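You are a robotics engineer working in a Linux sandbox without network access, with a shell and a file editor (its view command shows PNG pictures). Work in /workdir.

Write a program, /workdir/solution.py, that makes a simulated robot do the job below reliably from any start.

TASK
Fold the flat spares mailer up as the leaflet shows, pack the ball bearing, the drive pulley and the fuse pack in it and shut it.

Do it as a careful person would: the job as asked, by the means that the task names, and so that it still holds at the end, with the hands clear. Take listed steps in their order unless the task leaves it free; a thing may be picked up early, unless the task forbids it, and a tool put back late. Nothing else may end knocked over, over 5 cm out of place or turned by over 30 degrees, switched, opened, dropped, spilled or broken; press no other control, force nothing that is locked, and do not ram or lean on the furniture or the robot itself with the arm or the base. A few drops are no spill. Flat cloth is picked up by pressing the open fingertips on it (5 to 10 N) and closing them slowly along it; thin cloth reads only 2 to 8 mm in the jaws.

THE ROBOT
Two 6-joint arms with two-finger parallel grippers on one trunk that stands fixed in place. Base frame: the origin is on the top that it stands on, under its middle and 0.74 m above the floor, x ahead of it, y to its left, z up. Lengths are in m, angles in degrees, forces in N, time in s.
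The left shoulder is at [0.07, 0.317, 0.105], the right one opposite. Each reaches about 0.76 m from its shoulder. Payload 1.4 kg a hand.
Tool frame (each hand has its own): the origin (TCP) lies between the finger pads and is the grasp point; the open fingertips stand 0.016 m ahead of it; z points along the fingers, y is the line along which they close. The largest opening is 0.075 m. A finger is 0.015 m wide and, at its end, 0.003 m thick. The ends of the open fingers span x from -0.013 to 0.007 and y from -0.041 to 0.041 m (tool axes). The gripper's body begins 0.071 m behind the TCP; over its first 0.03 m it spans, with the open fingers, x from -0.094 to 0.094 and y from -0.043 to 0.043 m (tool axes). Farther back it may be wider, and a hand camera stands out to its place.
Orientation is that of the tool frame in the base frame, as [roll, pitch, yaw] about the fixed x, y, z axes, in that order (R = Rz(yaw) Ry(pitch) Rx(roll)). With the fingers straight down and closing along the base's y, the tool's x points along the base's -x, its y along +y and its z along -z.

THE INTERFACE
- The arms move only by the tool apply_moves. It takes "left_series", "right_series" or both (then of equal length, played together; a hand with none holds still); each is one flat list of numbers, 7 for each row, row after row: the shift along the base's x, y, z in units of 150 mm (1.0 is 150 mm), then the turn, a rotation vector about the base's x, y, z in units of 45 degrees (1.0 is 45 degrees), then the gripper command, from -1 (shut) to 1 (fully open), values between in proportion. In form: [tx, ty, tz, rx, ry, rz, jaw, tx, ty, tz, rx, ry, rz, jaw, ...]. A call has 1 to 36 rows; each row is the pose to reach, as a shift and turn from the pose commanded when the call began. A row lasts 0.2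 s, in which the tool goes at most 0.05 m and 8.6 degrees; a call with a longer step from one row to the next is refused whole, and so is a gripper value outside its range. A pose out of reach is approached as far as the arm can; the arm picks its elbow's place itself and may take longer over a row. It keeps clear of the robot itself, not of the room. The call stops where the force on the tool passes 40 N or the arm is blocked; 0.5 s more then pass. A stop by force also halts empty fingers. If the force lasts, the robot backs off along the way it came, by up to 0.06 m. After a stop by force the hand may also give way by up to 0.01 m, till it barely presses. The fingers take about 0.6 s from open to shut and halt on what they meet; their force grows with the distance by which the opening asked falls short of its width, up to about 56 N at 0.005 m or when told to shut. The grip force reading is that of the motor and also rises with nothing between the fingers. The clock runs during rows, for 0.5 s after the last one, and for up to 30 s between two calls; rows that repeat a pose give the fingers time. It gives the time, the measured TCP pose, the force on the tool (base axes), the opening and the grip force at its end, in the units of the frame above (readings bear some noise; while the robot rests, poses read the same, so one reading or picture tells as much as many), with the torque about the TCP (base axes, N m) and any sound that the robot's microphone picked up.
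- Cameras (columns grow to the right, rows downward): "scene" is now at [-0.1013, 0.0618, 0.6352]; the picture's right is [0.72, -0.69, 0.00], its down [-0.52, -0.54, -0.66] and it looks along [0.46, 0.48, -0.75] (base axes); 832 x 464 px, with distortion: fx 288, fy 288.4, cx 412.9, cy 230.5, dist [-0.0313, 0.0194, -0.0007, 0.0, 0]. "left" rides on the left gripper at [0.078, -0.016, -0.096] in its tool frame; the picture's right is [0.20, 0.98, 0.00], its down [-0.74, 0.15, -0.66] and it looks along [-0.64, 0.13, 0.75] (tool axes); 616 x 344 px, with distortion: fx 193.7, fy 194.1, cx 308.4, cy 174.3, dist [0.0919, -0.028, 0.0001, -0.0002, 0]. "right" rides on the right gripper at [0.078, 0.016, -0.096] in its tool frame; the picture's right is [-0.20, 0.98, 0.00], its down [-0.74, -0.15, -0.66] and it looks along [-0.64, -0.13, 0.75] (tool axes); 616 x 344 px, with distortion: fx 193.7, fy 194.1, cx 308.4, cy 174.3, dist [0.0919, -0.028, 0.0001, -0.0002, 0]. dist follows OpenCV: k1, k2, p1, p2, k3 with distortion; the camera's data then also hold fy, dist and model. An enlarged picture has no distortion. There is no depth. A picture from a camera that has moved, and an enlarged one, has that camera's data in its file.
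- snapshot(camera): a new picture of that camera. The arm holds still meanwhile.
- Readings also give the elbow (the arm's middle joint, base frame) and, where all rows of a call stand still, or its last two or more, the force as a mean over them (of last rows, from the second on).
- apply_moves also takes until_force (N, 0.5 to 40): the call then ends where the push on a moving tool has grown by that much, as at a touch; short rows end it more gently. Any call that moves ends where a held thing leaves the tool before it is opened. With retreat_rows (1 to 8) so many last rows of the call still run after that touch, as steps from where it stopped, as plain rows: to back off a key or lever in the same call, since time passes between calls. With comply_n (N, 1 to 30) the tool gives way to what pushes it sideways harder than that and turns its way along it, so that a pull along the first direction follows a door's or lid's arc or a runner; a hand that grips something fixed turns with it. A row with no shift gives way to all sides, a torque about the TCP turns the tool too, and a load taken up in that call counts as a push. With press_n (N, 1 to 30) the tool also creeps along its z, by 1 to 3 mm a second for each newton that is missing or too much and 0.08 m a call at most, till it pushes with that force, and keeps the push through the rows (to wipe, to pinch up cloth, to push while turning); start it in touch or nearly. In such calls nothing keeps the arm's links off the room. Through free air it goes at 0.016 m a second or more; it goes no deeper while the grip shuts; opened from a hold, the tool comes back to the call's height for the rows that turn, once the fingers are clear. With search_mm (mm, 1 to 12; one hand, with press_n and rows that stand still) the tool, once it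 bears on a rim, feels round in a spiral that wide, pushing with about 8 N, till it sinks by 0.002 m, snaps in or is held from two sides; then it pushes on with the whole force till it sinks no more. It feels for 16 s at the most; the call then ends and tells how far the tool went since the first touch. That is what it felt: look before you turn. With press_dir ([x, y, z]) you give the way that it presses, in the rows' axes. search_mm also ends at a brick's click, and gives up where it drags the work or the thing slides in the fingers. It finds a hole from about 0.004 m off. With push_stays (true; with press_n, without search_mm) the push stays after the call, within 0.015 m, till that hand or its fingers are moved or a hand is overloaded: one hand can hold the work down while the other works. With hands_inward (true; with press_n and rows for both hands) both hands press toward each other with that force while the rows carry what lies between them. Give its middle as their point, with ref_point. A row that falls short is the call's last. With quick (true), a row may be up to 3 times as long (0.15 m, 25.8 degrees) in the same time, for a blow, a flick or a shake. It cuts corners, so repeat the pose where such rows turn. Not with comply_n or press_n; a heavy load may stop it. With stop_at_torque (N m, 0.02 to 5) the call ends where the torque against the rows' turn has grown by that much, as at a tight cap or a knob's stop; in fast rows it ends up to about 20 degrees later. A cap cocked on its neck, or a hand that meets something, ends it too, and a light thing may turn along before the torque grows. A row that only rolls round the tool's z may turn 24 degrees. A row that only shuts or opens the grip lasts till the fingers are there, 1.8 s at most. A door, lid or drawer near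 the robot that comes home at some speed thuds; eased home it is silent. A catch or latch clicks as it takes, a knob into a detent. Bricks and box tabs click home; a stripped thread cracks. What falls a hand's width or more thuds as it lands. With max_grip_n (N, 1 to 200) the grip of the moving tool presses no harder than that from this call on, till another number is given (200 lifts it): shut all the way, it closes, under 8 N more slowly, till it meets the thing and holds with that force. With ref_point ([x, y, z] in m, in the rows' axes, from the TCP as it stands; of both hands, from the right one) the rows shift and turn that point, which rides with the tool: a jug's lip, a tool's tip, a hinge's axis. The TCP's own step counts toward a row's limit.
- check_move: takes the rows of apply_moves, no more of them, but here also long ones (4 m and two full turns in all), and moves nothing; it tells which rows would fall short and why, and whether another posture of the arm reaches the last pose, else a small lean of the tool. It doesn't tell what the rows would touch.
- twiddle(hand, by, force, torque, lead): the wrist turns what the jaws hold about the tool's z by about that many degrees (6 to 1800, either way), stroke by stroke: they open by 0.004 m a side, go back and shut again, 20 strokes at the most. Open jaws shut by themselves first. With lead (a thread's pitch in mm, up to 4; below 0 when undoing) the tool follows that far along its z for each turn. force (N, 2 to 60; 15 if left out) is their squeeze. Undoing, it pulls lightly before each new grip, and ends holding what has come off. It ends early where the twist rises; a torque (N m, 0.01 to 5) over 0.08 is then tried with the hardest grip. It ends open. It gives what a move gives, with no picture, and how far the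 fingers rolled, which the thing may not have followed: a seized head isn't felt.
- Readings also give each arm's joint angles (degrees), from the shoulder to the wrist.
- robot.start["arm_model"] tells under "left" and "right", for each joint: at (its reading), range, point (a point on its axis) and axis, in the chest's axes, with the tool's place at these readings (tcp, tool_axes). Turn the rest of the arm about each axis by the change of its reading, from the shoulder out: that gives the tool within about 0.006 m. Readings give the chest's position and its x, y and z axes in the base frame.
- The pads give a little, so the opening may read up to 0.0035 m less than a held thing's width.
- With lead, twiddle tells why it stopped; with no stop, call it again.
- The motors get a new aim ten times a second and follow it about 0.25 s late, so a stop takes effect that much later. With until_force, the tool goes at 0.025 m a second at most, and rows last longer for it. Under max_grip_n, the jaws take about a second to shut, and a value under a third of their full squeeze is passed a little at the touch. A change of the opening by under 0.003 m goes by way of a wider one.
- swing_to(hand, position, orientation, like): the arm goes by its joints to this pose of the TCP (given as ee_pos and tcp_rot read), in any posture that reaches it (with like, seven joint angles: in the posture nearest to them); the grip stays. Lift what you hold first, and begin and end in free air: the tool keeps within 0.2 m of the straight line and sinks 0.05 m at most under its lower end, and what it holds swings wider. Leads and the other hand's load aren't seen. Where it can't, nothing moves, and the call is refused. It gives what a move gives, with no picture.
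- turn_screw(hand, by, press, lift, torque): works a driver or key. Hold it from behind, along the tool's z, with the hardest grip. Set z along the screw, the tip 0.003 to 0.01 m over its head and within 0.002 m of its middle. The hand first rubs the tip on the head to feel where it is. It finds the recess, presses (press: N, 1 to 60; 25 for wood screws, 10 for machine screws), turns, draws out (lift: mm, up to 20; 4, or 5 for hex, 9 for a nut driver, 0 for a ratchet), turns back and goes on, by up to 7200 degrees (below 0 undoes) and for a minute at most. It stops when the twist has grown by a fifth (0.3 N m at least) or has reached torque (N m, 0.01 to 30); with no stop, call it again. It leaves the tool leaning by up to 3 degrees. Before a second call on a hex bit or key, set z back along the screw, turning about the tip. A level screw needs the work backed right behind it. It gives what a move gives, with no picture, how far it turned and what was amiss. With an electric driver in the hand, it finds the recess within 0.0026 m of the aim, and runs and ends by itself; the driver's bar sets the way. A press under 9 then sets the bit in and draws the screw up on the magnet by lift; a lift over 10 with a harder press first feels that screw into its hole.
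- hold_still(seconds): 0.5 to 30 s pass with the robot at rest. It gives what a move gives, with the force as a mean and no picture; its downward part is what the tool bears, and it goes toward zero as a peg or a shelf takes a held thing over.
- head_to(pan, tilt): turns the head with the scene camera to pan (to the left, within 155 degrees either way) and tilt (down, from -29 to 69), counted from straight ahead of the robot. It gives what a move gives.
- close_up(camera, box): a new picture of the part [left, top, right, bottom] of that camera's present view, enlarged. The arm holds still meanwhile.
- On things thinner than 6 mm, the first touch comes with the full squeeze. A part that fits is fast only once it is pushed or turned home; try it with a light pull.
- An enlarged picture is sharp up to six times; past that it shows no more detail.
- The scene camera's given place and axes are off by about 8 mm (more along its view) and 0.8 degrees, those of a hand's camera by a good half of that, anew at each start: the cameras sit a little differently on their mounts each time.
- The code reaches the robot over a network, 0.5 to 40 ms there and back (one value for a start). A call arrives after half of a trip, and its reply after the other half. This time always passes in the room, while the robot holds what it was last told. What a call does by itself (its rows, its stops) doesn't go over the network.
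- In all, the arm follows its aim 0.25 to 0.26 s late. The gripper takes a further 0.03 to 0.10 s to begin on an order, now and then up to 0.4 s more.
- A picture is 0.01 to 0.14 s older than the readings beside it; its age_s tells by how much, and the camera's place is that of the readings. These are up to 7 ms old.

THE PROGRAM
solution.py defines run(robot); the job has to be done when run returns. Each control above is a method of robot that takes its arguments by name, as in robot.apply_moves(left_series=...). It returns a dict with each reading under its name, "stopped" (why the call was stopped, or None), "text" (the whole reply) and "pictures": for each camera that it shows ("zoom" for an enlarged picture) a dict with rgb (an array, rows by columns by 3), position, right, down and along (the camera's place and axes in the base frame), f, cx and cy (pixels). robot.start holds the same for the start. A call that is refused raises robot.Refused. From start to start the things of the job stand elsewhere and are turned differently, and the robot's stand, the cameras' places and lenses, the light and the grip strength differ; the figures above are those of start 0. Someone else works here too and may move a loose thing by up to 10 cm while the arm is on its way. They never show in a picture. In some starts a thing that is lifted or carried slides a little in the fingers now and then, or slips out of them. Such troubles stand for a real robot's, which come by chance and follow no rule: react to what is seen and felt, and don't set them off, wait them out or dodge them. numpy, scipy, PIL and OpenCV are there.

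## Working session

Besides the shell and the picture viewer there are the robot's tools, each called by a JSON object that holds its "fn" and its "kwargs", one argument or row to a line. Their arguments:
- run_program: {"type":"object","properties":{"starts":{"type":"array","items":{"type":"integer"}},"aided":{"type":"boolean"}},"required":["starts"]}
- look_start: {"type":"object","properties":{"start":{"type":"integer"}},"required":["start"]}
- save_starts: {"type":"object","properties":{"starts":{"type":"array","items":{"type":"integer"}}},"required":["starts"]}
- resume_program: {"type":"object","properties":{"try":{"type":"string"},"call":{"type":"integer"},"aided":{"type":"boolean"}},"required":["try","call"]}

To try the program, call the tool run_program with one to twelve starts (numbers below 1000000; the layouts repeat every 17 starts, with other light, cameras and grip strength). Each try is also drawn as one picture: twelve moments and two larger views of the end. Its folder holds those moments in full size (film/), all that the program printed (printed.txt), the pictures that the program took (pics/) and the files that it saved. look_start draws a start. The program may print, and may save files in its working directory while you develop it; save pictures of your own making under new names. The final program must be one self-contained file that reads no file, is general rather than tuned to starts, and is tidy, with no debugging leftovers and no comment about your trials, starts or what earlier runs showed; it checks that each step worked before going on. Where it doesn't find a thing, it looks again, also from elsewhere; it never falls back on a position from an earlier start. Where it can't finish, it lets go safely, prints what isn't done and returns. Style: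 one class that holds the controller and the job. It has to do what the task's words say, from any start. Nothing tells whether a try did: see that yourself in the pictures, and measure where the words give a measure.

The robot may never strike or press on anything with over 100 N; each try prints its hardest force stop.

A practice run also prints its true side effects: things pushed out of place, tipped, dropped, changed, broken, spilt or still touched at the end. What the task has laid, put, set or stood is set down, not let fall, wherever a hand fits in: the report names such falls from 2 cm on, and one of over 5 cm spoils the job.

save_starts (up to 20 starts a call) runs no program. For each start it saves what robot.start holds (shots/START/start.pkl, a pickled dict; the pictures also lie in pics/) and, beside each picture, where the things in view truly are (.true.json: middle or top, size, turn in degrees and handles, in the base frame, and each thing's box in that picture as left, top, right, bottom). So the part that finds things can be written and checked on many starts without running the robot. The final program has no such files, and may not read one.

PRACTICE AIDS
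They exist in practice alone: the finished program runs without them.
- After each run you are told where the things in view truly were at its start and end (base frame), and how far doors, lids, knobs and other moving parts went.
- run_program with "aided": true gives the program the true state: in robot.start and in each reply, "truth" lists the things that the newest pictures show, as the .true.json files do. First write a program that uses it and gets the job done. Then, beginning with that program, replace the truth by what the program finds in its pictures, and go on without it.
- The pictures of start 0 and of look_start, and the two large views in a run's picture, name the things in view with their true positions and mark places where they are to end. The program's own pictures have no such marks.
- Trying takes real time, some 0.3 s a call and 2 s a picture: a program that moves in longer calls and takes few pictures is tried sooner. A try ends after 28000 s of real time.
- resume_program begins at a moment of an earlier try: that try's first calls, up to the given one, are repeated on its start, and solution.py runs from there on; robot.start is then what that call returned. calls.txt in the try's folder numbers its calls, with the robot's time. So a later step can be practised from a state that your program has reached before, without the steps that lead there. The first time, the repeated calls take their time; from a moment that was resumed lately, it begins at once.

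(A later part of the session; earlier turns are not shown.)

View /tmp/ends.png

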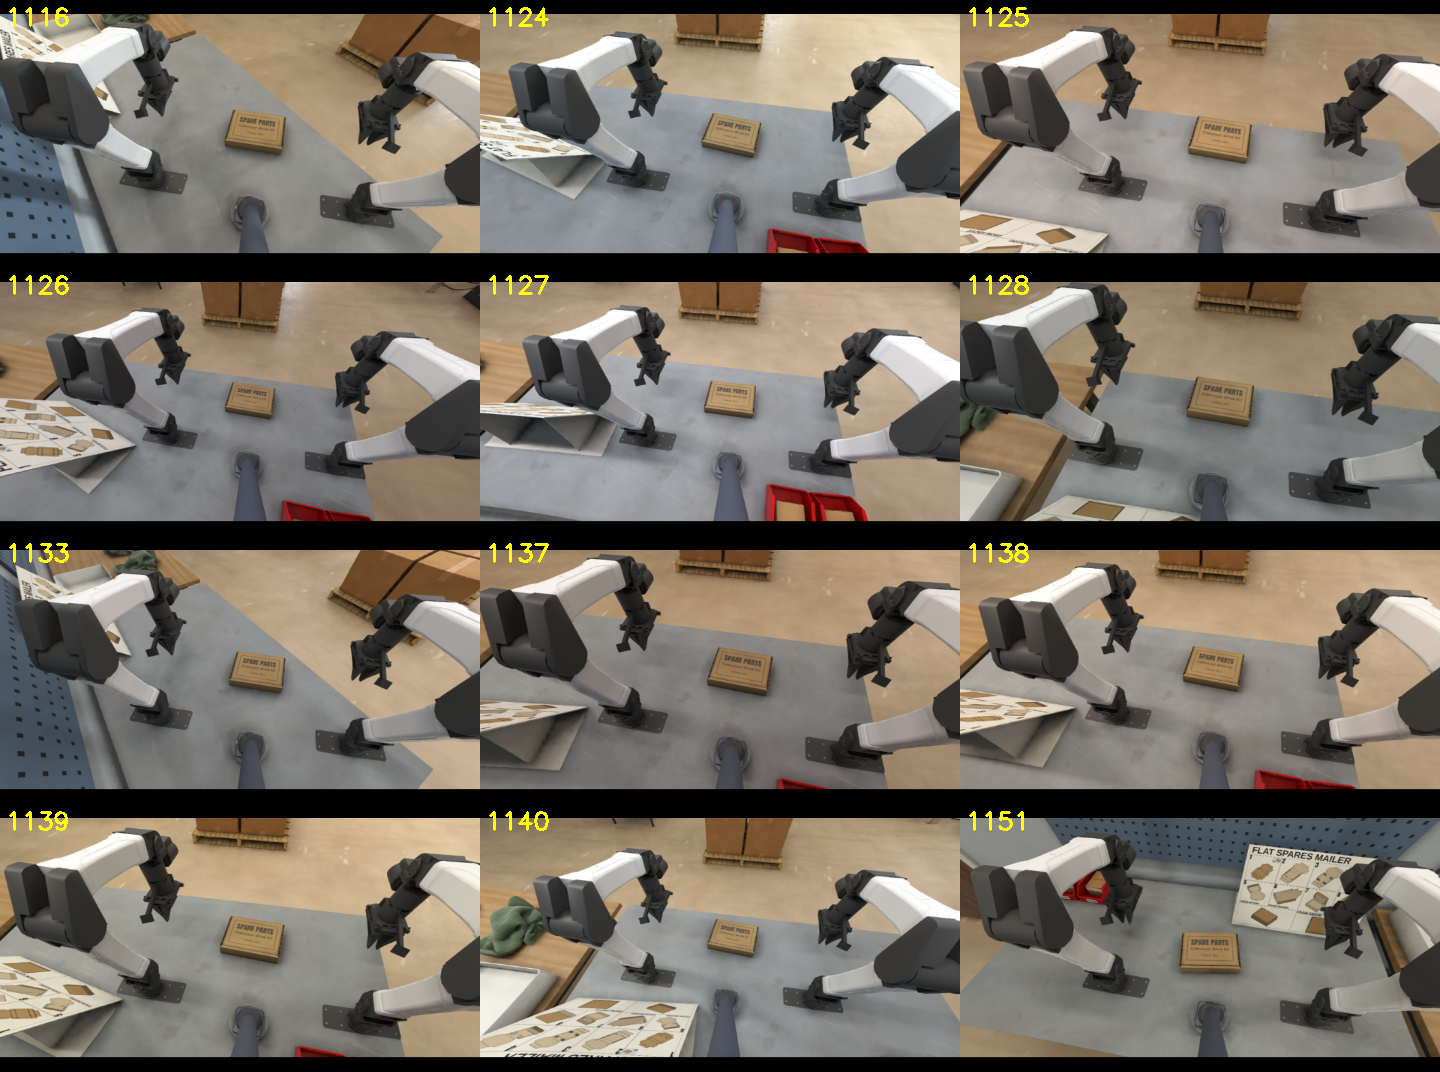

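View /tmp/z1128.png

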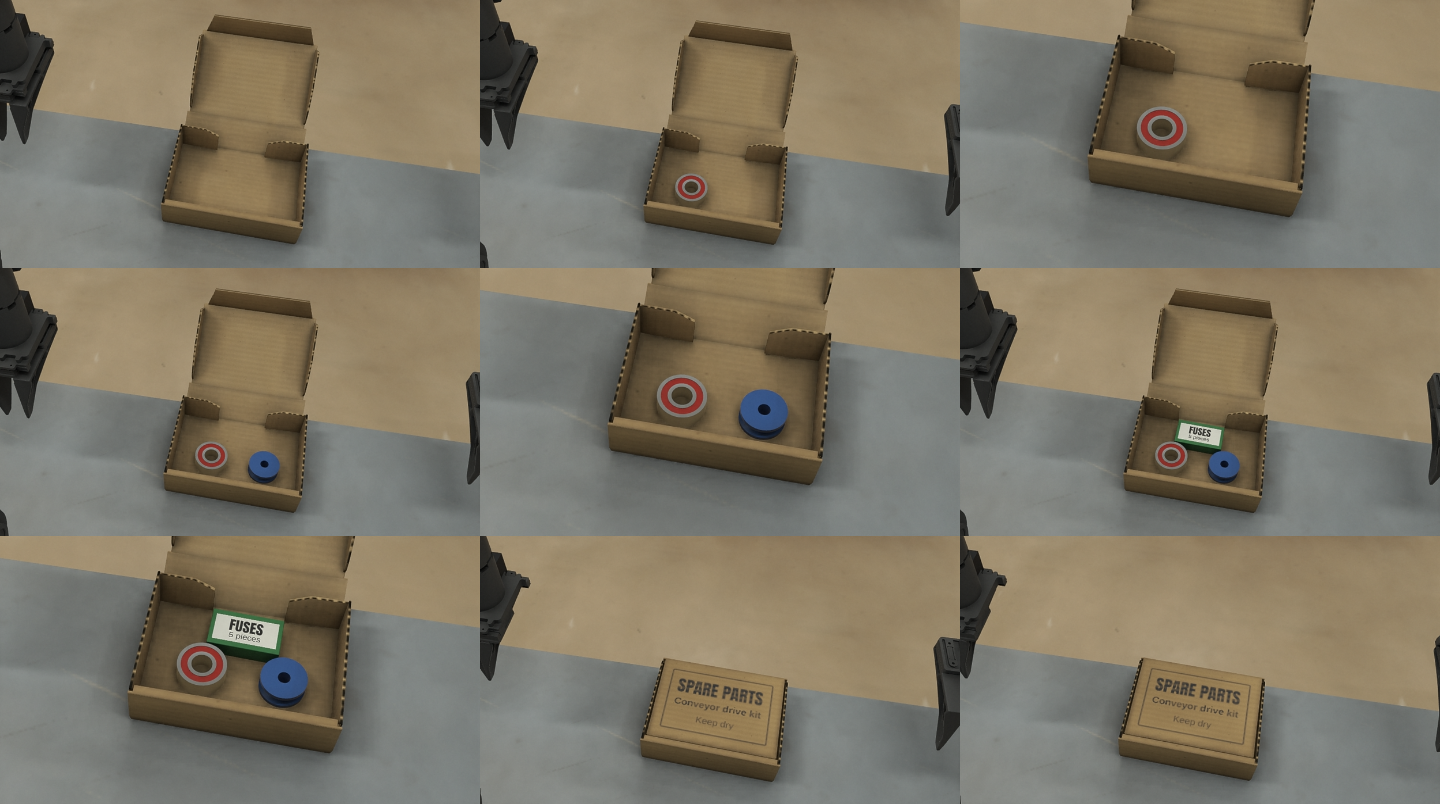

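{"fn": "run_program", "kwargs": {
  "starts": [1129,1130,1131,1132,1135,1136,340012,340001,340003,340006,340011,340010]
}}

```text
start 1129: the program ran to its end; ended at 1202 s after 552 calls; force stops 0; side effects: none; picture: runs/122_start1129/film.png
truly, at the start (base frame, m): flat spares mailer middle [0.305, 0.336, 0.002], turned 90.0 degrees; ball bearing middle [0.342, 0.722, 0.009], turned 133.0 degrees; flat spares mailer inside top [0.303, 0.336, 0.003], turned 90.0 degrees; drive pulley middle [0.376, 0.011, 0.009], turned -78.0 degrees; fuse pack middle [0.233, 0.538, 0.009], turned 0.0 degrees; flat spares mailer front wall middle [0.398, 0.335, 0.002], turned to -0.0 degrees (shut 90.0, open 0.0); flat spares mailer wall top middle [0.425, 0.335, 0.002], turned to -0.0 degrees (shut 90.0, open 0.0); flat spares mailer inner wall middle [0.452, 0.335, 0.002], turned to -0.0 degrees (shut 90.0, open 0.0); flat spares mailer left front ear middle [0.399, 0.219, 0.002], turned to -0.0 degrees (shut 90.0, open 0.0); flat spares mailer left side middle [0.304, 0.22, 0.002], turned to 0.0 degrees (shut 90.0, open 0.0); flat spares mailer right front ear middle [0.4, 0.45, 0.002], turned to -0.0 degrees (shut 90.0, open 0.0); flat spares mailer right side middle [0.306, 0.451, 0.002], turned to 0.0 degrees (shut 90.0, open 0.0); flat spares mailer back wall middle [0.211, 0.336, 0.002], turned to -0.0 degrees (shut 90.0, open 0.0); flat spares mailer left back ear middle [0.211, 0.221, 0.002], turned to 0.0 degrees (shut 90.0, open 0.0); flat spares mailer right back ear middle [0.213, 0.452, 0.002], turned to 0.0 degrees (shut 90.0, open 0.0); flat spares mailer lid middle [0.123, 0.337, 0.002], turned to -0.0 degrees (shut 90.0, open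 0.0)
truly, at the end (base frame, m): flat spares mailer middle [0.281, 0.021, 0.002], turned -97.0 degrees; ball bearing middle [0.266, 0.065, 0.012], turned 5.0 degrees; flat spares mailer inside top [0.283, 0.021, 0.003], turned -97.0 degrees; drive pulley middle [0.263, -0.014, 0.012], turned -144.0 degrees; fuse pack middle [0.314, 0.017, 0.012], turned -98.0 degrees; flat spares mailer left side middle [0.293, 0.112, 0.026], turned to 89.7 degrees (shut 90.0, open 0.0); flat spares mailer left lid wing middle [0.297, 0.107, 0.029], turned to 90.3 degrees (shut 90.0, open 0.0); flat spares mailer left front ear middle [0.224, 0.092, 0.026], turned to 89.6 degrees (shut 90.0, open 0.0); flat spares mailer right side middle [0.269, -0.07, 0.026], turned to 89.7 degrees (shut 90.0, open 0.0); flat spares mailer right lid wing middle [0.275, -0.066, 0.029], turned to 89.5 degrees (shut 90.0, open 0.0); flat spares mailer left back ear middle [0.355, 0.077, 0.026], turned to 89.4 degrees (shut 90.0, open 0.0); flat spares mailer right back ear middle [0.338, -0.051, 0.026], turned to 89.4 degrees (shut 90.0, open 0.0); flat spares mailer wall top middle [0.215, 0.03, 0.05], turned to 91.0 degrees (shut 90.0, open 0.0); flat spares mailer lid middle [0.288, 0.02, 0.047], turned to 94.6 degrees (shut 90.0, open 0.0); flat spares mailer inner wall middle [0.219, 0.029, 0.026], turned to 88.2 degrees (shut 90.0, open 0.0); flat spares mailer lid flap middle [0.224, 0.029, 0.025], turned to 85.0 degrees (shut 90.0, open 0.0)
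truly, parts that move: flat spares mailer front wall turns from 90 (shut) to 0 (open) degrees: -0 at the start, -0.1 to 90.6 on the way, 89.4 at the end; flat spares mailer wall top turns from 90 (shut) to 0 (open) degrees: -0 at the start, -0.1 to 93 on the way, 91 at the end; flat spares mailer inner wall turns from 90 (shut) to 0 (open) degrees: -0 at the start, -0 to 138.8 on the way, 88.2 at the end; flat spares mailer left front ear turns from 90 (shut) to 0 (open) degrees: -0 at the start, -31.6 to 157.4 on the way, 89.6 at the end; flat spares mailer left side turns from 90 (shut) to 0 (open) degrees: 0 at the start, 0 to 147.5 on the way, 89.7 at the end; flat spares mailer right front ear turns from 90 (shut) to 0 (open) degrees: -0 at the start, -43.4 to 157.4 on the way, 89.6 at the end; flat spares mailer right side turns from 90 (shut) to 0 (open) degrees: 0 at the start, 0 to 150.5 on the way, 89.7 at the end; flat spares mailer back wall turns from 90 (shut) to 0 (open) degrees: -0 at the start, -0.9 to 87.6 on the way, 87.6 at the end
The mailer is folded, packed and shut.

start 1130: the program ran to its end; ended at 1201 s after 580 calls; force stops 0; side effects: none; picture: runs/122_start1130/film.png
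truly, at the start (base frame, m): flat spares mailer middle [0.293, 0.279, 0.002], turned 105.0 degrees; ball bearing middle [0.299, 0.454, 0.009], turned 9.0 degrees; flat spares mailer inside top [0.291, 0.279, 0.003], turned 105.0 degrees; drive pulley middle [0.297, 0.049, 0.009], turned -166.0 degrees; fuse pack middle [0.437, 0.499, 0.009], turned 85.0 degrees; leaflet middle [0.051, 0.662, 0.133], turned 89.0 degrees; flat spares mailer right side middle [0.264, 0.391, 0.002], turned to 0.0 degrees (shut 90.0, open 0.0); flat spares mailer right back ear middle [0.174, 0.368, 0.002], turned to 0.0 degrees (shut 90.0, open 0.0); flat spares mailer right front ear middle [0.356, 0.415, 0.002], turned to -0.0 degrees (shut 90.0, open 0.0); flat spares mailer right lid wing middle [0.088, 0.334, 0.002], turned to 0.0 degrees (shut 90.0, open 0.0); flat spares mailer back wall middle [0.203, 0.256, 0.002], turned to -0.0 degrees (shut 90.0, open 0.0); flat spares mailer front wall middle [0.383, 0.303, 0.002], turned to -0.0 degrees (shut 90.0, open 0.0); flat spares mailer wall top middle [0.41, 0.31, 0.002], turned to -0.0 degrees (shut 90.0, open 0.0); flat spares mailer inner wall middle [0.436, 0.317, 0.002], turned to -0.0 degrees (shut 90.0, open 0.0); flat spares mailer lid middle [0.117, 0.234, 0.002], turned to -0.0 degrees (shut 90.0, open 0.0)
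truly, at the end (base frame, m): flat spares mailer middle [0.298, 0.027, 0.002], turned -96.0 degrees; ball bearing middle [0.286, 0.072, 0.012], turned -39.0 degrees; flat spares mailer inside top [0.3, 0.027, 0.003], turned -96.0 degrees; drive pulley middle [0.283, -0.008, 0.012], turned -134.0 degrees; fuse pack middle [0.331, 0.024, 0.012], turned -95.0 degrees; flat spares mailer left side middle [0.308, 0.118, 0.026], turned to 89.5 degrees (shut 90.0, open 0.0); flat spares mailer left lid wing middle [0.312, 0.114, 0.03], turned to 89.0 degrees (shut 90.0, open 0.0); flat spares mailer left front ear middle [0.24, 0.097, 0.026], turned to 89.6 degrees (shut 90.0, open 0.0); flat spares mailer right side middle [0.288, -0.064, 0.026], turned to 90.1 degrees (shut 90.0, open 0.0); flat spares mailer right lid wing middle [0.293, -0.06, 0.03], turned to 89.7 degrees (shut 90.0, open 0.0); flat spares mailer left back ear middle [0.371, 0.084, 0.026], turned to 89.6 degrees (shut 90.0, open 0.0); flat spares mailer wall top middle [0.232, 0.035, 0.05], turned to 90.2 degrees (shut 90.0, open 0.0); flat spares mailer lid flap middle [0.241, 0.034, 0.028], turned to 86.2 degrees (shut 90.0, open 0.0); flat spares mailer front wall middle [0.229, 0.035, 0.026], turned to 89.4 degrees (shut 90.0, open 0.0); flat spares mailer inner wall middle [0.236, 0.034, 0.026], turned to 88.9 degrees (shut 90.0, open 0.0); flat spares mailer right back ear middle [0.356, -0.044, 0.025], turned to 89.6 degrees (shut 90.0, open 0.0)
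truly, parts that move: flat spares mailer right side turns from 90 (shut) to 0 (open) degrees: 0 at the start, -0.1 to 157.9 on the way, 90.1 at the end; flat spares mailer right back ear turns from 90 (shut) to 0 (open) degrees: 0 at the start, -69.3 to 155.5 on the way, 89.6 at the end; flat spares mailer right front ear turns from 90 (shut) to 0 (open) degrees: -0 at the start, -69.3 to 157.4 on the way, 89.6 at the end; flat spares mailer right lid wing turns from 90 (shut) to 0 (open) degrees: 0 at the start, 0 to 151.6 on the way, 89.7 at the end; flat spares mailer back wall turns from 90 (shut) to 0 (open) degrees: -0 at the start, -0.9 to 87.4 on the way, 87.4 at the end; flat spares mailer front wall turns from 90 (shut) to 0 (open) degrees: -0 at the start, -0 to 90.7 on the way, 89.4 at the end; flat spares mailer wall top turns from 90 (shut) to 0 (open) degrees: -0 at the start, -0.5 to 92.5 on the way, 90.2 at the end; flat spares mailer inner wall turns from 90 (shut) to 0 (open) degrees: -0 at the start, -0 to 142.3 on the way, 88.9 at the end
The mailer is folded, packed and shut.

start 1131: the program ran to its end; ended at 1194 s after 531 calls; force stops 0; side effects: none; picture: runs/122_start1131/film.png
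truly, at the start (base frame, m): flat spares mailer middle [0.214, 0.222, 0.002], turned 77.0 degrees; ball bearing middle [0.241, 0.473, 0.009], turned -59.0 degrees; flat spares mailer inside top [0.212, 0.222, 0.003], turned 77.0 degrees; drive pulley middle [0.399, 0.029, 0.009], turned 111.0 degrees; fuse pack middle [0.333, 0.463, 0.009], turned -168.0 degrees; leaflet middle [-0.007, 0.663, 0.133], turned 85.0 degrees; flat spares mailer right back ear middle [0.151, 0.355, 0.002], turned to 0.0 degrees (shut 90.0, open 0.0); flat spares mailer right lid wing middle [0.059, 0.366, 0.002], turned to 0.0 degrees (shut 90.0, open 0.0); flat spares mailer right side middle [0.241, 0.334, 0.002], turned to 0.0 degrees (shut 90.0, open 0.0); flat spares mailer right front ear middle [0.333, 0.312, 0.002], turned to -0.0 degrees (shut 90.0, open 0.0); flat spares mailer back wall middle [0.123, 0.243, 0.002], turned to -0.0 degrees (shut 90.0, open 0.0); flat spares mailer lid middle [0.038, 0.264, 0.002], turned to -0.0 degrees (shut 90.0, open 0.0); flat spares mailer left front ear middle [0.28, 0.087, 0.002], turned to -0.0 degrees (shut 90.0, open 0.0); flat spares mailer lid flap middle [-0.044, 0.283, 0.002], turned to 0.0 degrees (shut 90.0, open 0.0)
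truly, at the end (base frame, m): flat spares mailer middle [0.289, 0.012, 0.002], turned -92.0 degrees; ball bearing middle [0.273, 0.052, 0.012], turned -79.0 degrees; flat spares mailer inside top [0.29, 0.012, 0.003], turned -92.0 degrees; drive pulley middle [0.271, -0.027, 0.012], turned 53.0 degrees; fuse pack middle [0.32, 0.012, 0.012], turned 88.0 degrees; flat spares mailer left side middle [0.292, 0.104, 0.026], turned to 89.7 degrees (shut 90.0, open 0.0); flat spares mailer left lid wing middle [0.297, 0.099, 0.029], turned to 89.9 degrees (shut 90.0, open 0.0); flat spares mailer right side middle [0.285, -0.08, 0.026], turned to 89.7 degrees (shut 90.0, open 0.0); flat spares mailer right lid wing middle [0.29, -0.075, 0.029], turned to 89.7 degrees (shut 90.0, open 0.0); flat spares mailer left front ear middle [0.225, 0.077, 0.026], turned to 89.6 degrees (shut 90.0, open 0.0); flat spares mailer left back ear middle [0.357, 0.074, 0.026], turned to 89.4 degrees (shut 90.0, open 0.0); flat spares mailer right front ear middle [0.221, -0.048, 0.026], turned to 89.6 degrees (shut 90.0, open 0.0); flat spares mailer right back ear middle [0.352, -0.055, 0.026], turned to 89.4 degrees (shut 90.0, open 0.0); flat spares mailer wall top middle [0.223, 0.014, 0.05], turned to 90.5 degrees (shut 90.0, open 0.0); flat spares mailer lid middle [0.296, 0.012, 0.047], turned to 95.0 degrees (shut 90.0, open 0.0); flat spares mailer inner wall middle [0.226, 0.014, 0.026], turned to 88.6 degrees (shut 90.0, open 0.0)
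truly, parts that move: flat spares mailer right back ear turns from 90 (shut) to 0 (open) degrees: 0 at the start, -46.7 to 155.8 on the way, 89.4 at the end; flat spares mailer right lid wing turns from 90 (shut) to 0 (open) degrees: 0 at the start, 0 to 151.6 on the way, 89.7 at the end; flat spares mailer right side turns from 90 (shut) to 0 (open) degrees: 0 at the start, 0 to 151.4 on the way, 89.7 at the end; flat spares mailer right front ear turns from 90 (shut) to 0 (open) degrees: -0 at the start, -46.7 to 158.6 on the way, 89.6 at the end; flat spares mailer back wall turns from 90 (shut) to 0 (open) degrees: -0 at the start, -0.8 to 87.5 on the way, 87.5 at the end; flat spares mailer lid turns from 90 (shut) to 0 (open) degrees: -0 at the start, -1.3 to 95.2 on the way, 95 at the end; flat spares mailer left front ear turns from 90 (shut) to 0 (open) degrees: -0 at the start, -62.6 to 157.8 on the way, 89.6 at the end; flat spares mailer lid flap turns from 90 (shut) to 0 (open) degrees: 0 at the start, -4.1 to 125.3 on the way, 84.6 at the end
The mailer is folded, packed and shut.

start 1132: the program ran to its end; ended at 1096 s after 480 calls; force stops 0; side effects: none; picture: runs/122_start1132/film.png
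truly, at the start (base frame, m): flat spares mailer middle [0.318, 0.157, 0.002], turned 172.0 degrees; ball bearing middle [0.511, 0.312, 0.009], turned -86.0 degrees; flat spares mailer inside top [0.317, 0.155, 0.003], turned 172.0 degrees; drive pulley middle [0.076, -0.081, 0.009], turned -47.0 degrees; fuse pack middle [0.422, 0.434, 0.009], turned -170.0 degrees; flat spares mailer inner wall middle [0.339, 0.303, 0.002], turned to 0.0 degrees (shut 90.0, open 0.0); flat spares mailer wall top middle [0.335, 0.277, 0.002], turned to -0.0 degrees (shut 90.0, open 0.0); flat spares mailer left front ear middle [0.446, 0.234, 0.002], turned to -0.0 degrees (shut 90.0, open 0.0); flat spares mailer front wall middle [0.331, 0.249, 0.002], turned to -0.0 degrees (shut 90.0, open 0.0); flat spares mailer left side middle [0.432, 0.14, 0.002], turned to 0.0 degrees (shut 90.0, open 0.0); flat spares mailer right front ear middle [0.217, 0.268, 0.002], turned to -0.0 degrees (shut 90.0, open 0.0); flat spares mailer lid flap middle [0.279, -0.105, 0.002], turned to 0.0 degrees (shut 90.0, open 0.0); flat spares mailer right side middle [0.203, 0.174, 0.002], turned to 0.0 degrees (shut 90.0, open 0.0); flat spares mailer left back ear middle [0.418, 0.049, 0.002], turned to 0.0 degrees (shut 90.0, open 0.0); flat spares mailer back wall middle [0.304, 0.065, 0.002], turned to -0.0 degrees (shut 90.0, open 0.0); flat spares mailer left lid wing middle [0.395, -0.04, 0.002], turned to 0.0 degrees (shut 90.0, open 0.0)
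truly, at the end (base frame, m): flat spares mailer middle [0.292, 0.014, 0.002], turned -95.0 degrees; ball bearing middle [0.277, 0.055, 0.012], turned 150.0 degrees; flat spares mailer inside top [0.294, 0.014, 0.003], turned -95.0 degrees; drive pulley middle [0.269, -0.023, 0.012], turned 48.0 degrees; fuse pack middle [0.324, 0.012, 0.012], turned 85.0 degrees; flat spares mailer left side middle [0.3, 0.105, 0.026], turned to 89.8 degrees (shut 90.0, open 0.0); flat spares mailer left lid wing middle [0.304, 0.1, 0.028], turned to 89.6 degrees (shut 90.0, open 0.0); flat spares mailer left front ear middle [0.231, 0.081, 0.026], turned to 89.6 degrees (shut 90.0, open 0.0); flat spares mailer left back ear middle [0.363, 0.073, 0.026], turned to 89.4 degrees (shut 90.0, open 0.0); flat spares mailer right side middle [0.285, -0.077, 0.026], turned to 89.8 degrees (shut 90.0, open 0.0); flat spares mailer right lid wing middle [0.29, -0.073, 0.028], turned to 89.7 degrees (shut 90.0, open 0.0); flat spares mailer wall top middle [0.226, 0.019, 0.05], turned to 90.4 degrees (shut 90.0, open 0.0); flat spares mailer lid middle [0.299, 0.013, 0.046], turned to 95.3 degrees (shut 90.0, open 0.0); flat spares mailer inner wall middle [0.23, 0.019, 0.026], turned to 88.7 degrees (shut 90.0, open 0.0); flat spares mailer front wall middle [0.223, 0.02, 0.026], turned to 89.4 degrees (shut 90.0, open 0.0); flat spares mailer lid flap middle [0.235, 0.019, 0.023], turned to 84.3 degrees (shut 90.0, open 0.0)
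truly, parts that move: flat spares mailer inner wall turns from 90 (shut) to 0 (open) degrees: 0 at the start, 0 to 138.4 on the way, 88.7 at the end; flat spares mailer wall top turns from 90 (shut) to 0 (open) degrees: -0 at the start, -0.2 to 92.5 on the way, 90.4 at the end; flat spares mailer left front ear turns from 90 (shut) to 0 (open) degrees: -0 at the start, -28.7 to 158 on the way, 89.6 at the end; flat spares mailer front wall turns from 90 (shut) to 0 (open) degrees: -0 at the start, -0 to 90.7 on the way, 89.4 at the end; flat spares mailer left side turns from 90 (shut) to 0 (open) degrees: 0 at the start, 0 to 146.9 on the way, 89.8 at the end; flat spares mailer right front ear turns from 90 (shut) to 0 (open) degrees: -0 at the start, -49.1 to 157.6 on the way, 89.6 at the end; flat spares mailer lid flap turns from 90 (shut) to 0 (open) degrees: 0 at the start, -3.5 to 125.4 on the way, 84.3 at the end; flat spares mailer right side turns from 90 (shut) to 0 (open) degrees: 0 at the start, 0 to 152 on the way, 89.8 at the end
A step was cut short: a hand fell short of its path
The mailer is folded, packed and shut.

start 1135: the program ran to its end; ended at 1185 s after 512 calls; force stops 0; side effects: none; picture: runs/122_start1135/film.png
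truly, at the start (base frame, m): flat spares mailer middle [0.223, 0.242, 0.002], turned 95.0 degrees; ball bearing middle [0.364, 0.515, 0.009], turned -45.0 degrees; flat spares mailer inside top [0.221, 0.242, 0.003], turned 95.0 degrees; drive pulley middle [0.414, 0.117, 0.009], turned 46.0 degrees; fuse pack middle [0.282, 0.604, 0.009], turned -65.0 degrees; flat spares mailer inner wall middle [0.37, 0.255, 0.002], turned to -0.0 degrees (shut 90.0, open 0.0); flat spares mailer wall top middle [0.343, 0.253, 0.002], turned to -0.0 degrees (shut 90.0, open 0.0); flat spares mailer front wall middle [0.316, 0.25, 0.002], turned to -0.0 degrees (shut 90.0, open 0.0); flat spares mailer right front ear middle [0.307, 0.366, 0.002], turned to -0.0 degrees (shut 90.0, open 0.0); flat spares mailer left front ear middle [0.328, 0.135, 0.002], turned to -0.0 degrees (shut 90.0, open 0.0); flat spares mailer right side middle [0.213, 0.357, 0.002], turned to 0.0 degrees (shut 90.0, open 0.0); flat spares mailer left side middle [0.233, 0.127, 0.002], turned to 0.0 degrees (shut 90.0, open 0.0); flat spares mailer back wall middle [0.13, 0.234, 0.002], turned to -0.0 degrees (shut 90.0, open 0.0); flat spares mailer left back ear middle [0.141, 0.119, 0.002], turned to 0.0 degrees (shut 90.0, open 0.0); flat spares mailer lid middle [0.042, 0.226, 0.002], turned to -0.0 degrees (shut 90.0, open 0.0); flat spares mailer right lid wing middle [0.03, 0.33, 0.002], turned to 0.0 degrees (shut 90.0, open 0.0)
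truly, at the end (base frame, m): flat spares mailer middle [0.291, 0.008, 0.002], turned -96.0 degrees; ball bearing middle [0.279, 0.047, 0.012], turned 10.0 degrees; flat spares mailer inside top [0.293, 0.007, 0.003], turned -96.0 degrees; drive pulley middle [0.272, -0.029, 0.012], turned -142.0 degrees; fuse pack middle [0.323, 0.004, 0.012], turned 84.0 degrees; flat spares mailer left side middle [0.301, 0.099, 0.026], turned to 89.8 degrees (shut 90.0, open 0.0); flat spares mailer left lid wing middle [0.306, 0.094, 0.028], turned to 88.5 degrees (shut 90.0, open 0.0); flat spares mailer right side middle [0.281, -0.084, 0.026], turned to 89.8 degrees (shut 90.0, open 0.0); flat spares mailer right lid wing middle [0.287, -0.08, 0.028], turned to 88.9 degrees (shut 90.0, open 0.0); flat spares mailer right front ear middle [0.219, -0.047, 0.026], turned to 89.6 degrees (shut 90.0, open 0.0); flat spares mailer left back ear middle [0.364, 0.065, 0.026], turned to 89.4 degrees (shut 90.0, open 0.0); flat spares mailer right back ear middle [0.35, -0.064, 0.026], turned to 89.4 degrees (shut 90.0, open 0.0); flat spares mailer wall top middle [0.226, 0.015, 0.05], turned to 90.4 degrees (shut 90.0, open 0.0); flat spares mailer inner wall middle [0.229, 0.014, 0.026], turned to 88.7 degrees (shut 90.0, open 0.0); flat spares mailer front wall middle [0.222, 0.015, 0.026], turned to 89.4 degrees (shut 90.0, open 0.0); flat spares mailer lid flap middle [0.234, 0.014, 0.024], turned to 84.4 degrees (shut 90.0, open 0.0)
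truly, parts that move: flat spares mailer inner wall turns from 90 (shut) to 0 (open) degrees: -0 at the start, -0 to 139.6 on the way, 88.7 at the end; flat spares mailer wall top turns from 90 (shut) to 0 (open) degrees: -0 at the start, -0 to 92.5 on the way, 90.4 at the end; flat spares mailer front wall turns from 90 (shut) to 0 (open) degrees: -0 at the start, -0.1 to 90.7 on the way, 89.4 at the end; flat spares mailer right front ear turns from 90 (shut) to 0 (open) degrees: -0 at the start, -38.7 to 158.4 on the way, 89.6 at the end; flat spares mailer left front ear turns from 90 (shut) to 0 (open) degrees: -0 at the start, -65 to 157.2 on the way, 89.6 at the end; flat spares mailer right side turns from 90 (shut) to 0 (open) degrees: 0 at the start, 0 to 149.2 on the way, 89.8 at the end; flat spares mailer left side turns from 90 (shut) to 0 (open) degrees: 0 at the start, -0.1 to 156.7 on the way, 89.8 at the end; flat spares mailer back wall turns from 90 (shut) to 0 (open) degrees: -0 at the start, -0.8 to 87.5 on the way, 87.5 at the end
The mailer is folded, packed and shut.

start 1136: the program ran to its end; ended at 1179 s after 513 calls; force stops 0; side effects: none; picture: runs/122_start1136/film.png
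truly, at the start (base frame, m): flat spares mailer middle [0.269, 0.29, 0.002], turned 70.0 degrees; ball bearing middle [0.242, 0.493, 0.009], turned 123.0 degrees; flat spares mailer inside top [0.268, 0.29, 0.003], turned 70.0 degrees; drive pulley middle [0.238, 0.101, 0.009], turned 144.0 degrees; fuse pack middle [0.149, 0.597, 0.009], turned -25.0 degrees; flat spares mailer wall top middle [0.383, 0.248, 0.002], turned to -0.0 degrees (shut 90.0, open 0.0); flat spares mailer front wall middle [0.357, 0.258, 0.002], turned to -0.0 degrees (shut 90.0, open 0.0); flat spares mailer inner wall middle [0.408, 0.239, 0.002], turned to -0.0 degrees (shut 90.0, open 0.0); flat spares mailer right front ear middle [0.398, 0.366, 0.002], turned to -0.0 degrees (shut 90.0, open 0.0); flat spares mailer right side middle [0.309, 0.398, 0.002], turned to 0.0 degrees (shut 90.0, open 0.0); flat spares mailer left front ear middle [0.319, 0.149, 0.002], turned to -0.0 degrees (shut 90.0, open 0.0); flat spares mailer left side middle [0.23, 0.181, 0.002], turned to 0.0 degrees (shut 90.0, open 0.0); flat spares mailer back wall middle [0.182, 0.322, 0.002], turned to -0.0 degrees (shut 90.0, open 0.0); flat spares mailer left back ear middle [0.143, 0.213, 0.002], turned to 0.0 degrees (shut 90.0, open 0.0); flat spares mailer lid middle [0.099, 0.352, 0.002], turned to -0.0 degrees (shut 90.0, open 0.0); flat spares mailer right lid wing middle [0.132, 0.452, 0.002], turned to 0.0 degrees (shut 90.0, open 0.0)
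truly, at the end (base frame, m): flat spares mailer middle [0.287, -0.003, 0.002], turned -90.0 degrees; ball bearing middle [0.275, 0.038, 0.012], turned -166.0 degrees; flat spares mailer inside top [0.288, -0.003, 0.003], turned -90.0 degrees; drive pulley middle [0.276, -0.04, 0.012], turned -16.0 degrees; fuse pack middle [0.32, -0.004, 0.012], turned -91.0 degrees; flat spares mailer right side middle [0.286, -0.095, 0.026], turned to 90.4 degrees (shut 90.0, open 0.0); flat spares mailer right lid wing middle [0.291, -0.09, 0.029], turned to 90.3 degrees (shut 90.0, open 0.0); flat spares mailer left side middle [0.287, 0.088, 0.026], turned to 89.8 degrees (shut 90.0, open 0.0); flat spares mailer left lid wing middle [0.292, 0.084, 0.029], turned to 89.5 degrees (shut 90.0, open 0.0); flat spares mailer right front ear middle [0.22, -0.065, 0.025], turned to 89.6 degrees (shut 90.0, open 0.0); flat spares mailer right back ear middle [0.352, -0.068, 0.025], turned to 89.4 degrees (shut 90.0, open 0.0); flat spares mailer left front ear middle [0.221, 0.06, 0.026], turned to 89.6 degrees (shut 90.0, open 0.0); flat spares mailer left back ear middle [0.353, 0.061, 0.026], turned to 89.4 degrees (shut 90.0, open 0.0); flat spares mailer lid middle [0.294, -0.003, 0.047], turned to 94.6 degrees (shut 90.0, open 0.0); flat spares mailer wall top middle [0.22, -0.003, 0.049], turned to 92.6 degrees (shut 90.0, open 0.0); flat spares mailer lid flap middle [0.229, -0.003, 0.025], turned to 85.0 degrees (shut 90.0, open 0.0)
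truly, parts that move: flat spares mailer wall top turns from 90 (shut) to 0 (open) degrees: -0 at the start, -0 to 95 on the way, 92.6 at the end; flat spares mailer front wall turns from 90 (shut) to 0 (open) degrees: -0 at the start, -0.1 to 90.7 on the way, 89.4 at the end; flat spares mailer inner wall turns from 90 (shut) to 0 (open) degrees: -0 at the start, -0 to 136.8 on the way, 86.6 at the end; flat spares mailer right front ear turns from 90 (shut) to 0 (open) degrees: -0 at the start, -68.9 to 158.8 on the way, 89.6 at the end; flat spares mailer right side turns from 90 (shut) to 0 (open) degrees: 0 at the start, 0 to 157.9 on the way, 90.4 at the end; flat spares mailer left front ear turns from 90 (shut) to 0 (open) degrees: -0 at the start, -48.3 to 158.8 on the way, 89.6 at the end; flat spares mailer left side turns from 90 (shut) to 0 (open) degrees: 0 at the start, 0 to 151.8 on the way, 89.8 at the end; flat spares mailer back wall turns from 90 (shut) to 0 (open) degrees: -0 at the start, -0.8 to 87.5 on the way, 87.5 at the end
A step was cut short: the ball bearing has moved
The mailer is folded, packed and shut.

start 340012: the program ran to its end; ended at 1242 s after 535 calls; force stops 0; side effects: none; picture: runs/122_start340012/film.png
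truly, at the start (base frame, m): flat spares mailer middle [0.16, 0.082, 0.002], turned -65.0 degrees; ball bearing middle [0.043, -0.106, 0.009], turned -71.0 degrees; flat spares mailer inside top [0.162, 0.083, 0.003], turned -65.0 degrees; drive pulley middle [0.002, 0.481, 0.009], turned -38.0 degrees; fuse pack middle [0.145, -0.188, 0.009], turned -38.0 degrees; flat spares mailer lid flap middle [0.399, 0.196, 0.002], turned to 0.0 degrees (shut 90.0, open 0.0); leaflet middle [0.454, -0.246, 0.133], turned -88.0 degrees; flat spares mailer left lid wing middle [0.281, 0.256, 0.002], turned to 0.0 degrees (shut 90.0, open 0.0); flat spares mailer lid middle [0.324, 0.16, 0.002], turned to -0.0 degrees (shut 90.0, open 0.0); flat spares mailer left back ear middle [0.194, 0.226, 0.002], turned to 0.0 degrees (shut 90.0, open 0.0); flat spares mailer right lid wing middle [0.371, 0.066, 0.002], turned to 0.0 degrees (shut 90.0, open 0.0); flat spares mailer back wall middle [0.244, 0.122, 0.002], turned to -0.0 degrees (shut 90.0, open 0.0); parts carton middle [0.487, 0.53, 0.032], turned -90.0 degrees; parts bin middle [0.475, 0.53, 0.038], turned -92.0 degrees; flat spares mailer right side middle [0.21, -0.022, 0.002], turned to 0.0 degrees (shut 90.0, open 0.0); flat spares mailer right back ear middle [0.293, 0.018, 0.002], turned to 0.0 degrees (shut 90.0, open 0.0)
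truly, at the end (base frame, m): flat spares mailer middle [0.219, 0.036, 0.002], turned -81.0 degrees; ball bearing middle [0.192, 0.073, 0.012], turned -61.0 degrees; flat spares mailer inside top [0.22, 0.037, 0.003], turned -81.0 degrees; drive pulley middle [0.208, -0.004, 0.012], turned -168.0 degrees; fuse pack middle [0.249, 0.044, 0.012], turned 99.0 degrees; flat spares mailer left lid wing middle [0.21, 0.123, 0.03], turned to 89.0 degrees (shut 90.0, open 0.0); flat spares mailer left side middle [0.205, 0.127, 0.026], turned to 89.7 degrees (shut 90.0, open 0.0); leaflet middle [0.464, -0.242, 0.133], turned -90.0 degrees; flat spares mailer left back ear middle [0.274, 0.11, 0.026], turned to 89.4 degrees (shut 90.0, open 0.0); flat spares mailer back wall middle [0.288, 0.047, 0.026], turned to 87.4 degrees (shut 90.0, open 0.0); flat spares mailer lid middle [0.226, 0.037, 0.048], turned to 93.8 degrees (shut 90.0, open 0.0); flat spares mailer right side middle [0.233, -0.054, 0.026], turned to 89.7 degrees (shut 90.0, open 0.0); flat spares mailer right lid wing middle [0.237, -0.049, 0.03], turned to 89.5 degrees (shut 90.0, open 0.0); flat spares mailer wall top middle [0.153, 0.026, 0.05], turned to 90.5 degrees (shut 90.0, open 0.0); flat spares mailer lid flap middle [0.162, 0.028, 0.027], turned to 85.9 degrees (shut 90.0, open 0.0); flat spares mailer right back ear middle [0.294, -0.017, 0.026], turned to 89.4 degrees (shut 90.0, open 0.0)
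truly, parts that move: flat spares mailer lid flap turns from 90 (shut) to 0 (open) degrees: 0 at the start, -2.1 to 126.5 on the way, 85.9 at the end; flat spares mailer left lid wing turns from 90 (shut) to 0 (open) degrees: 0 at the start, 0 to 150.5 on the way, 89 at the end; flat spares mailer lid turns from 90 (shut) to 0 (open) degrees: -0 at the start, -1.3 to 93.9 on the way, 93.8 at the end; flat spares mailer left back ear turns from 90 (shut) to 0 (open) degrees: 0 at the start, -48.5 to 156.4 on the way, 89.4 at the end; flat spares mailer right lid wing turns from 90 (shut) to 0 (open) degrees: 0 at the start, 0 to 151.5 on the way, 89.5 at the end; flat spares mailer back wall turns from 90 (shut) to 0 (open) degrees: -0 at the start, -0.9 to 87.5 on the way, 87.4 at the end; flat spares mailer right side turns from 90 (shut) to 0 (open) degrees: 0 at the start, 0 to 158.1 on the way, 89.7 at the end; flat spares mailer right back ear turns from 90 (shut) to 0 (open) degrees: 0 at the start, -69.6 to 156.4 on the way, 89.4 at the end
The mailer is folded, packed and shut.

start 340001: the program ran to its end; ended at 1288 s after 642 calls; force stops 0; side effects: none; picture: runs/122_start340001/film.png
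truly, at the start (base frame, m): flat spares mailer middle [0.145, -0.132, 0.002], turned 98.0 degrees; ball bearing middle [0.367, 0.086, 0.009], turned -63.0 degrees; flat spares mailer inside top [0.143, -0.132, 0.003], turned 98.0 degrees; drive pulley middle [0.378, -0.23, 0.009], turned -45.0 degrees; fuse pack middle [0.344, 0.182, 0.009], turned -97.0 degrees; flat spares mailer left front ear middle [0.255, -0.233, 0.002], turned to -0.0 degrees (shut 90.0, open 0.0); flat spares mailer inner wall middle [0.291, -0.111, 0.002], turned to -0.0 degrees (shut 90.0, open 0.0); flat spares mailer wall top middle [0.264, -0.115, 0.002], turned to -0.0 degrees (shut 90.0, open 0.0); flat spares mailer front wall middle [0.237, -0.119, 0.002], turned to -0.0 degrees (shut 90.0, open 0.0); flat spares mailer left side middle [0.161, -0.246, 0.002], turned to 0.0 degrees (shut 90.0, open 0.0); flat spares mailer left back ear middle [0.069, -0.259, 0.002], turned to 0.0 degrees (shut 90.0, open 0.0); flat spares mailer right front ear middle [0.223, -0.004, 0.002], turned to -0.0 degrees (shut 90.0, open 0.0); flat spares mailer back wall middle [0.052, -0.145, 0.002], turned to -0.0 degrees (shut 90.0, open 0.0); flat spares mailer right side middle [0.129, -0.017, 0.002], turned to 0.0 degrees (shut 90.0, open 0.0); flat spares mailer left lid wing middle [-0.023, -0.261, 0.002], turned to 0.0 degrees (shut 90.0, open 0.0)
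truly, at the end (base frame, m): flat spares mailer middle [0.288, 0.014, 0.002], turned -89.0 degrees; ball bearing middle [0.268, 0.058, 0.012], turned -104.0 degrees; flat spares mailer inside top [0.29, 0.014, 0.003], turned -89.0 degrees; drive pulley middle [0.275, -0.023, 0.012], turned -144.0 degrees; fuse pack middle [0.318, 0.016, 0.012], turned -90.0 degrees; flat spares mailer left side middle [0.287, 0.106, 0.026], turned to 89.8 degrees (shut 90.0, open 0.0); flat spares mailer left lid wing middle [0.292, 0.101, 0.028], turned to 89.4 degrees (shut 90.0, open 0.0); flat spares mailer left front ear middle [0.221, 0.076, 0.026], turned to 89.6 degrees (shut 90.0, open 0.0); flat spares mailer right side middle [0.289, -0.077, 0.026], turned to 90.4 degrees (shut 90.0, open 0.0); flat spares mailer left back ear middle [0.353, 0.079, 0.026], turned to 89.5 degrees (shut 90.0, open 0.0); flat spares mailer right lid wing middle [0.294, -0.073, 0.028], turned to 89.9 degrees (shut 90.0, open 0.0); flat spares mailer right front ear middle [0.223, -0.048, 0.025], turned to 89.6 degrees (shut 90.0, open 0.0); flat spares mailer wall top middle [0.222, 0.014, 0.05], turned to 90.5 degrees (shut 90.0, open 0.0); flat spares mailer lid middle [0.295, 0.014, 0.046], turned to 95.3 degrees (shut 90.0, open 0.0); flat spares mailer right back ear middle [0.354, -0.049, 0.025], turned to 89.5 degrees (shut 90.0, open 0.0); flat spares mailer inner wall middle [0.226, 0.014, 0.026], turned to 88.7 degrees (shut 90.0, open 0.0)
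truly, parts that move: flat spares mailer left front ear turns from 90 (shut) to 0 (open) degrees: -0 at the start, -26 to 158 on the way, 89.6 at the end; flat spares mailer inner wall turns from 90 (shut) to 0 (open) degrees: -0 at the start, -0 to 138.4 on the way, 88.7 at the end; flat spares mailer wall top turns from 90 (shut) to 0 (open) degrees: -0 at the start, -0.3 to 92.5 on the way, 90.5 at the end; flat spares mailer front wall turns from 90 (shut) to 0 (open) degrees: -0 at the start, -0 to 90.7 on the way, 89.4 at the end; flat spares mailer left side turns from 90 (shut) to 0 (open) degrees: 0 at the start, 0 to 145.4 on the way, 89.8 at the end; flat spares mailer left back ear turns from 90 (shut) to 0 (open) degrees: 0 at the start, -26 to 156.2 on the way, 89.5 at the end; flat spares mailer right front ear turns from 90 (shut) to 0 (open) degrees: -0 at the start, -71.6 to 157 on the way, 89.6 at the end; flat spares mailer back wall turns from 90 (shut) to 0 (open) degrees: -0 at the start, -1.1 to 87.6 on the way, 87.6 at the end
A step was cut short: the fuse pack is no longer there
A step was cut short: a hand fell short of its path
The mailer is folded, packed and shut.

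start 340003: the program ran to its end; ended at 1185 s after 566 calls; force stops 0; side effects: none; picture: runs/122_start340003/film.png
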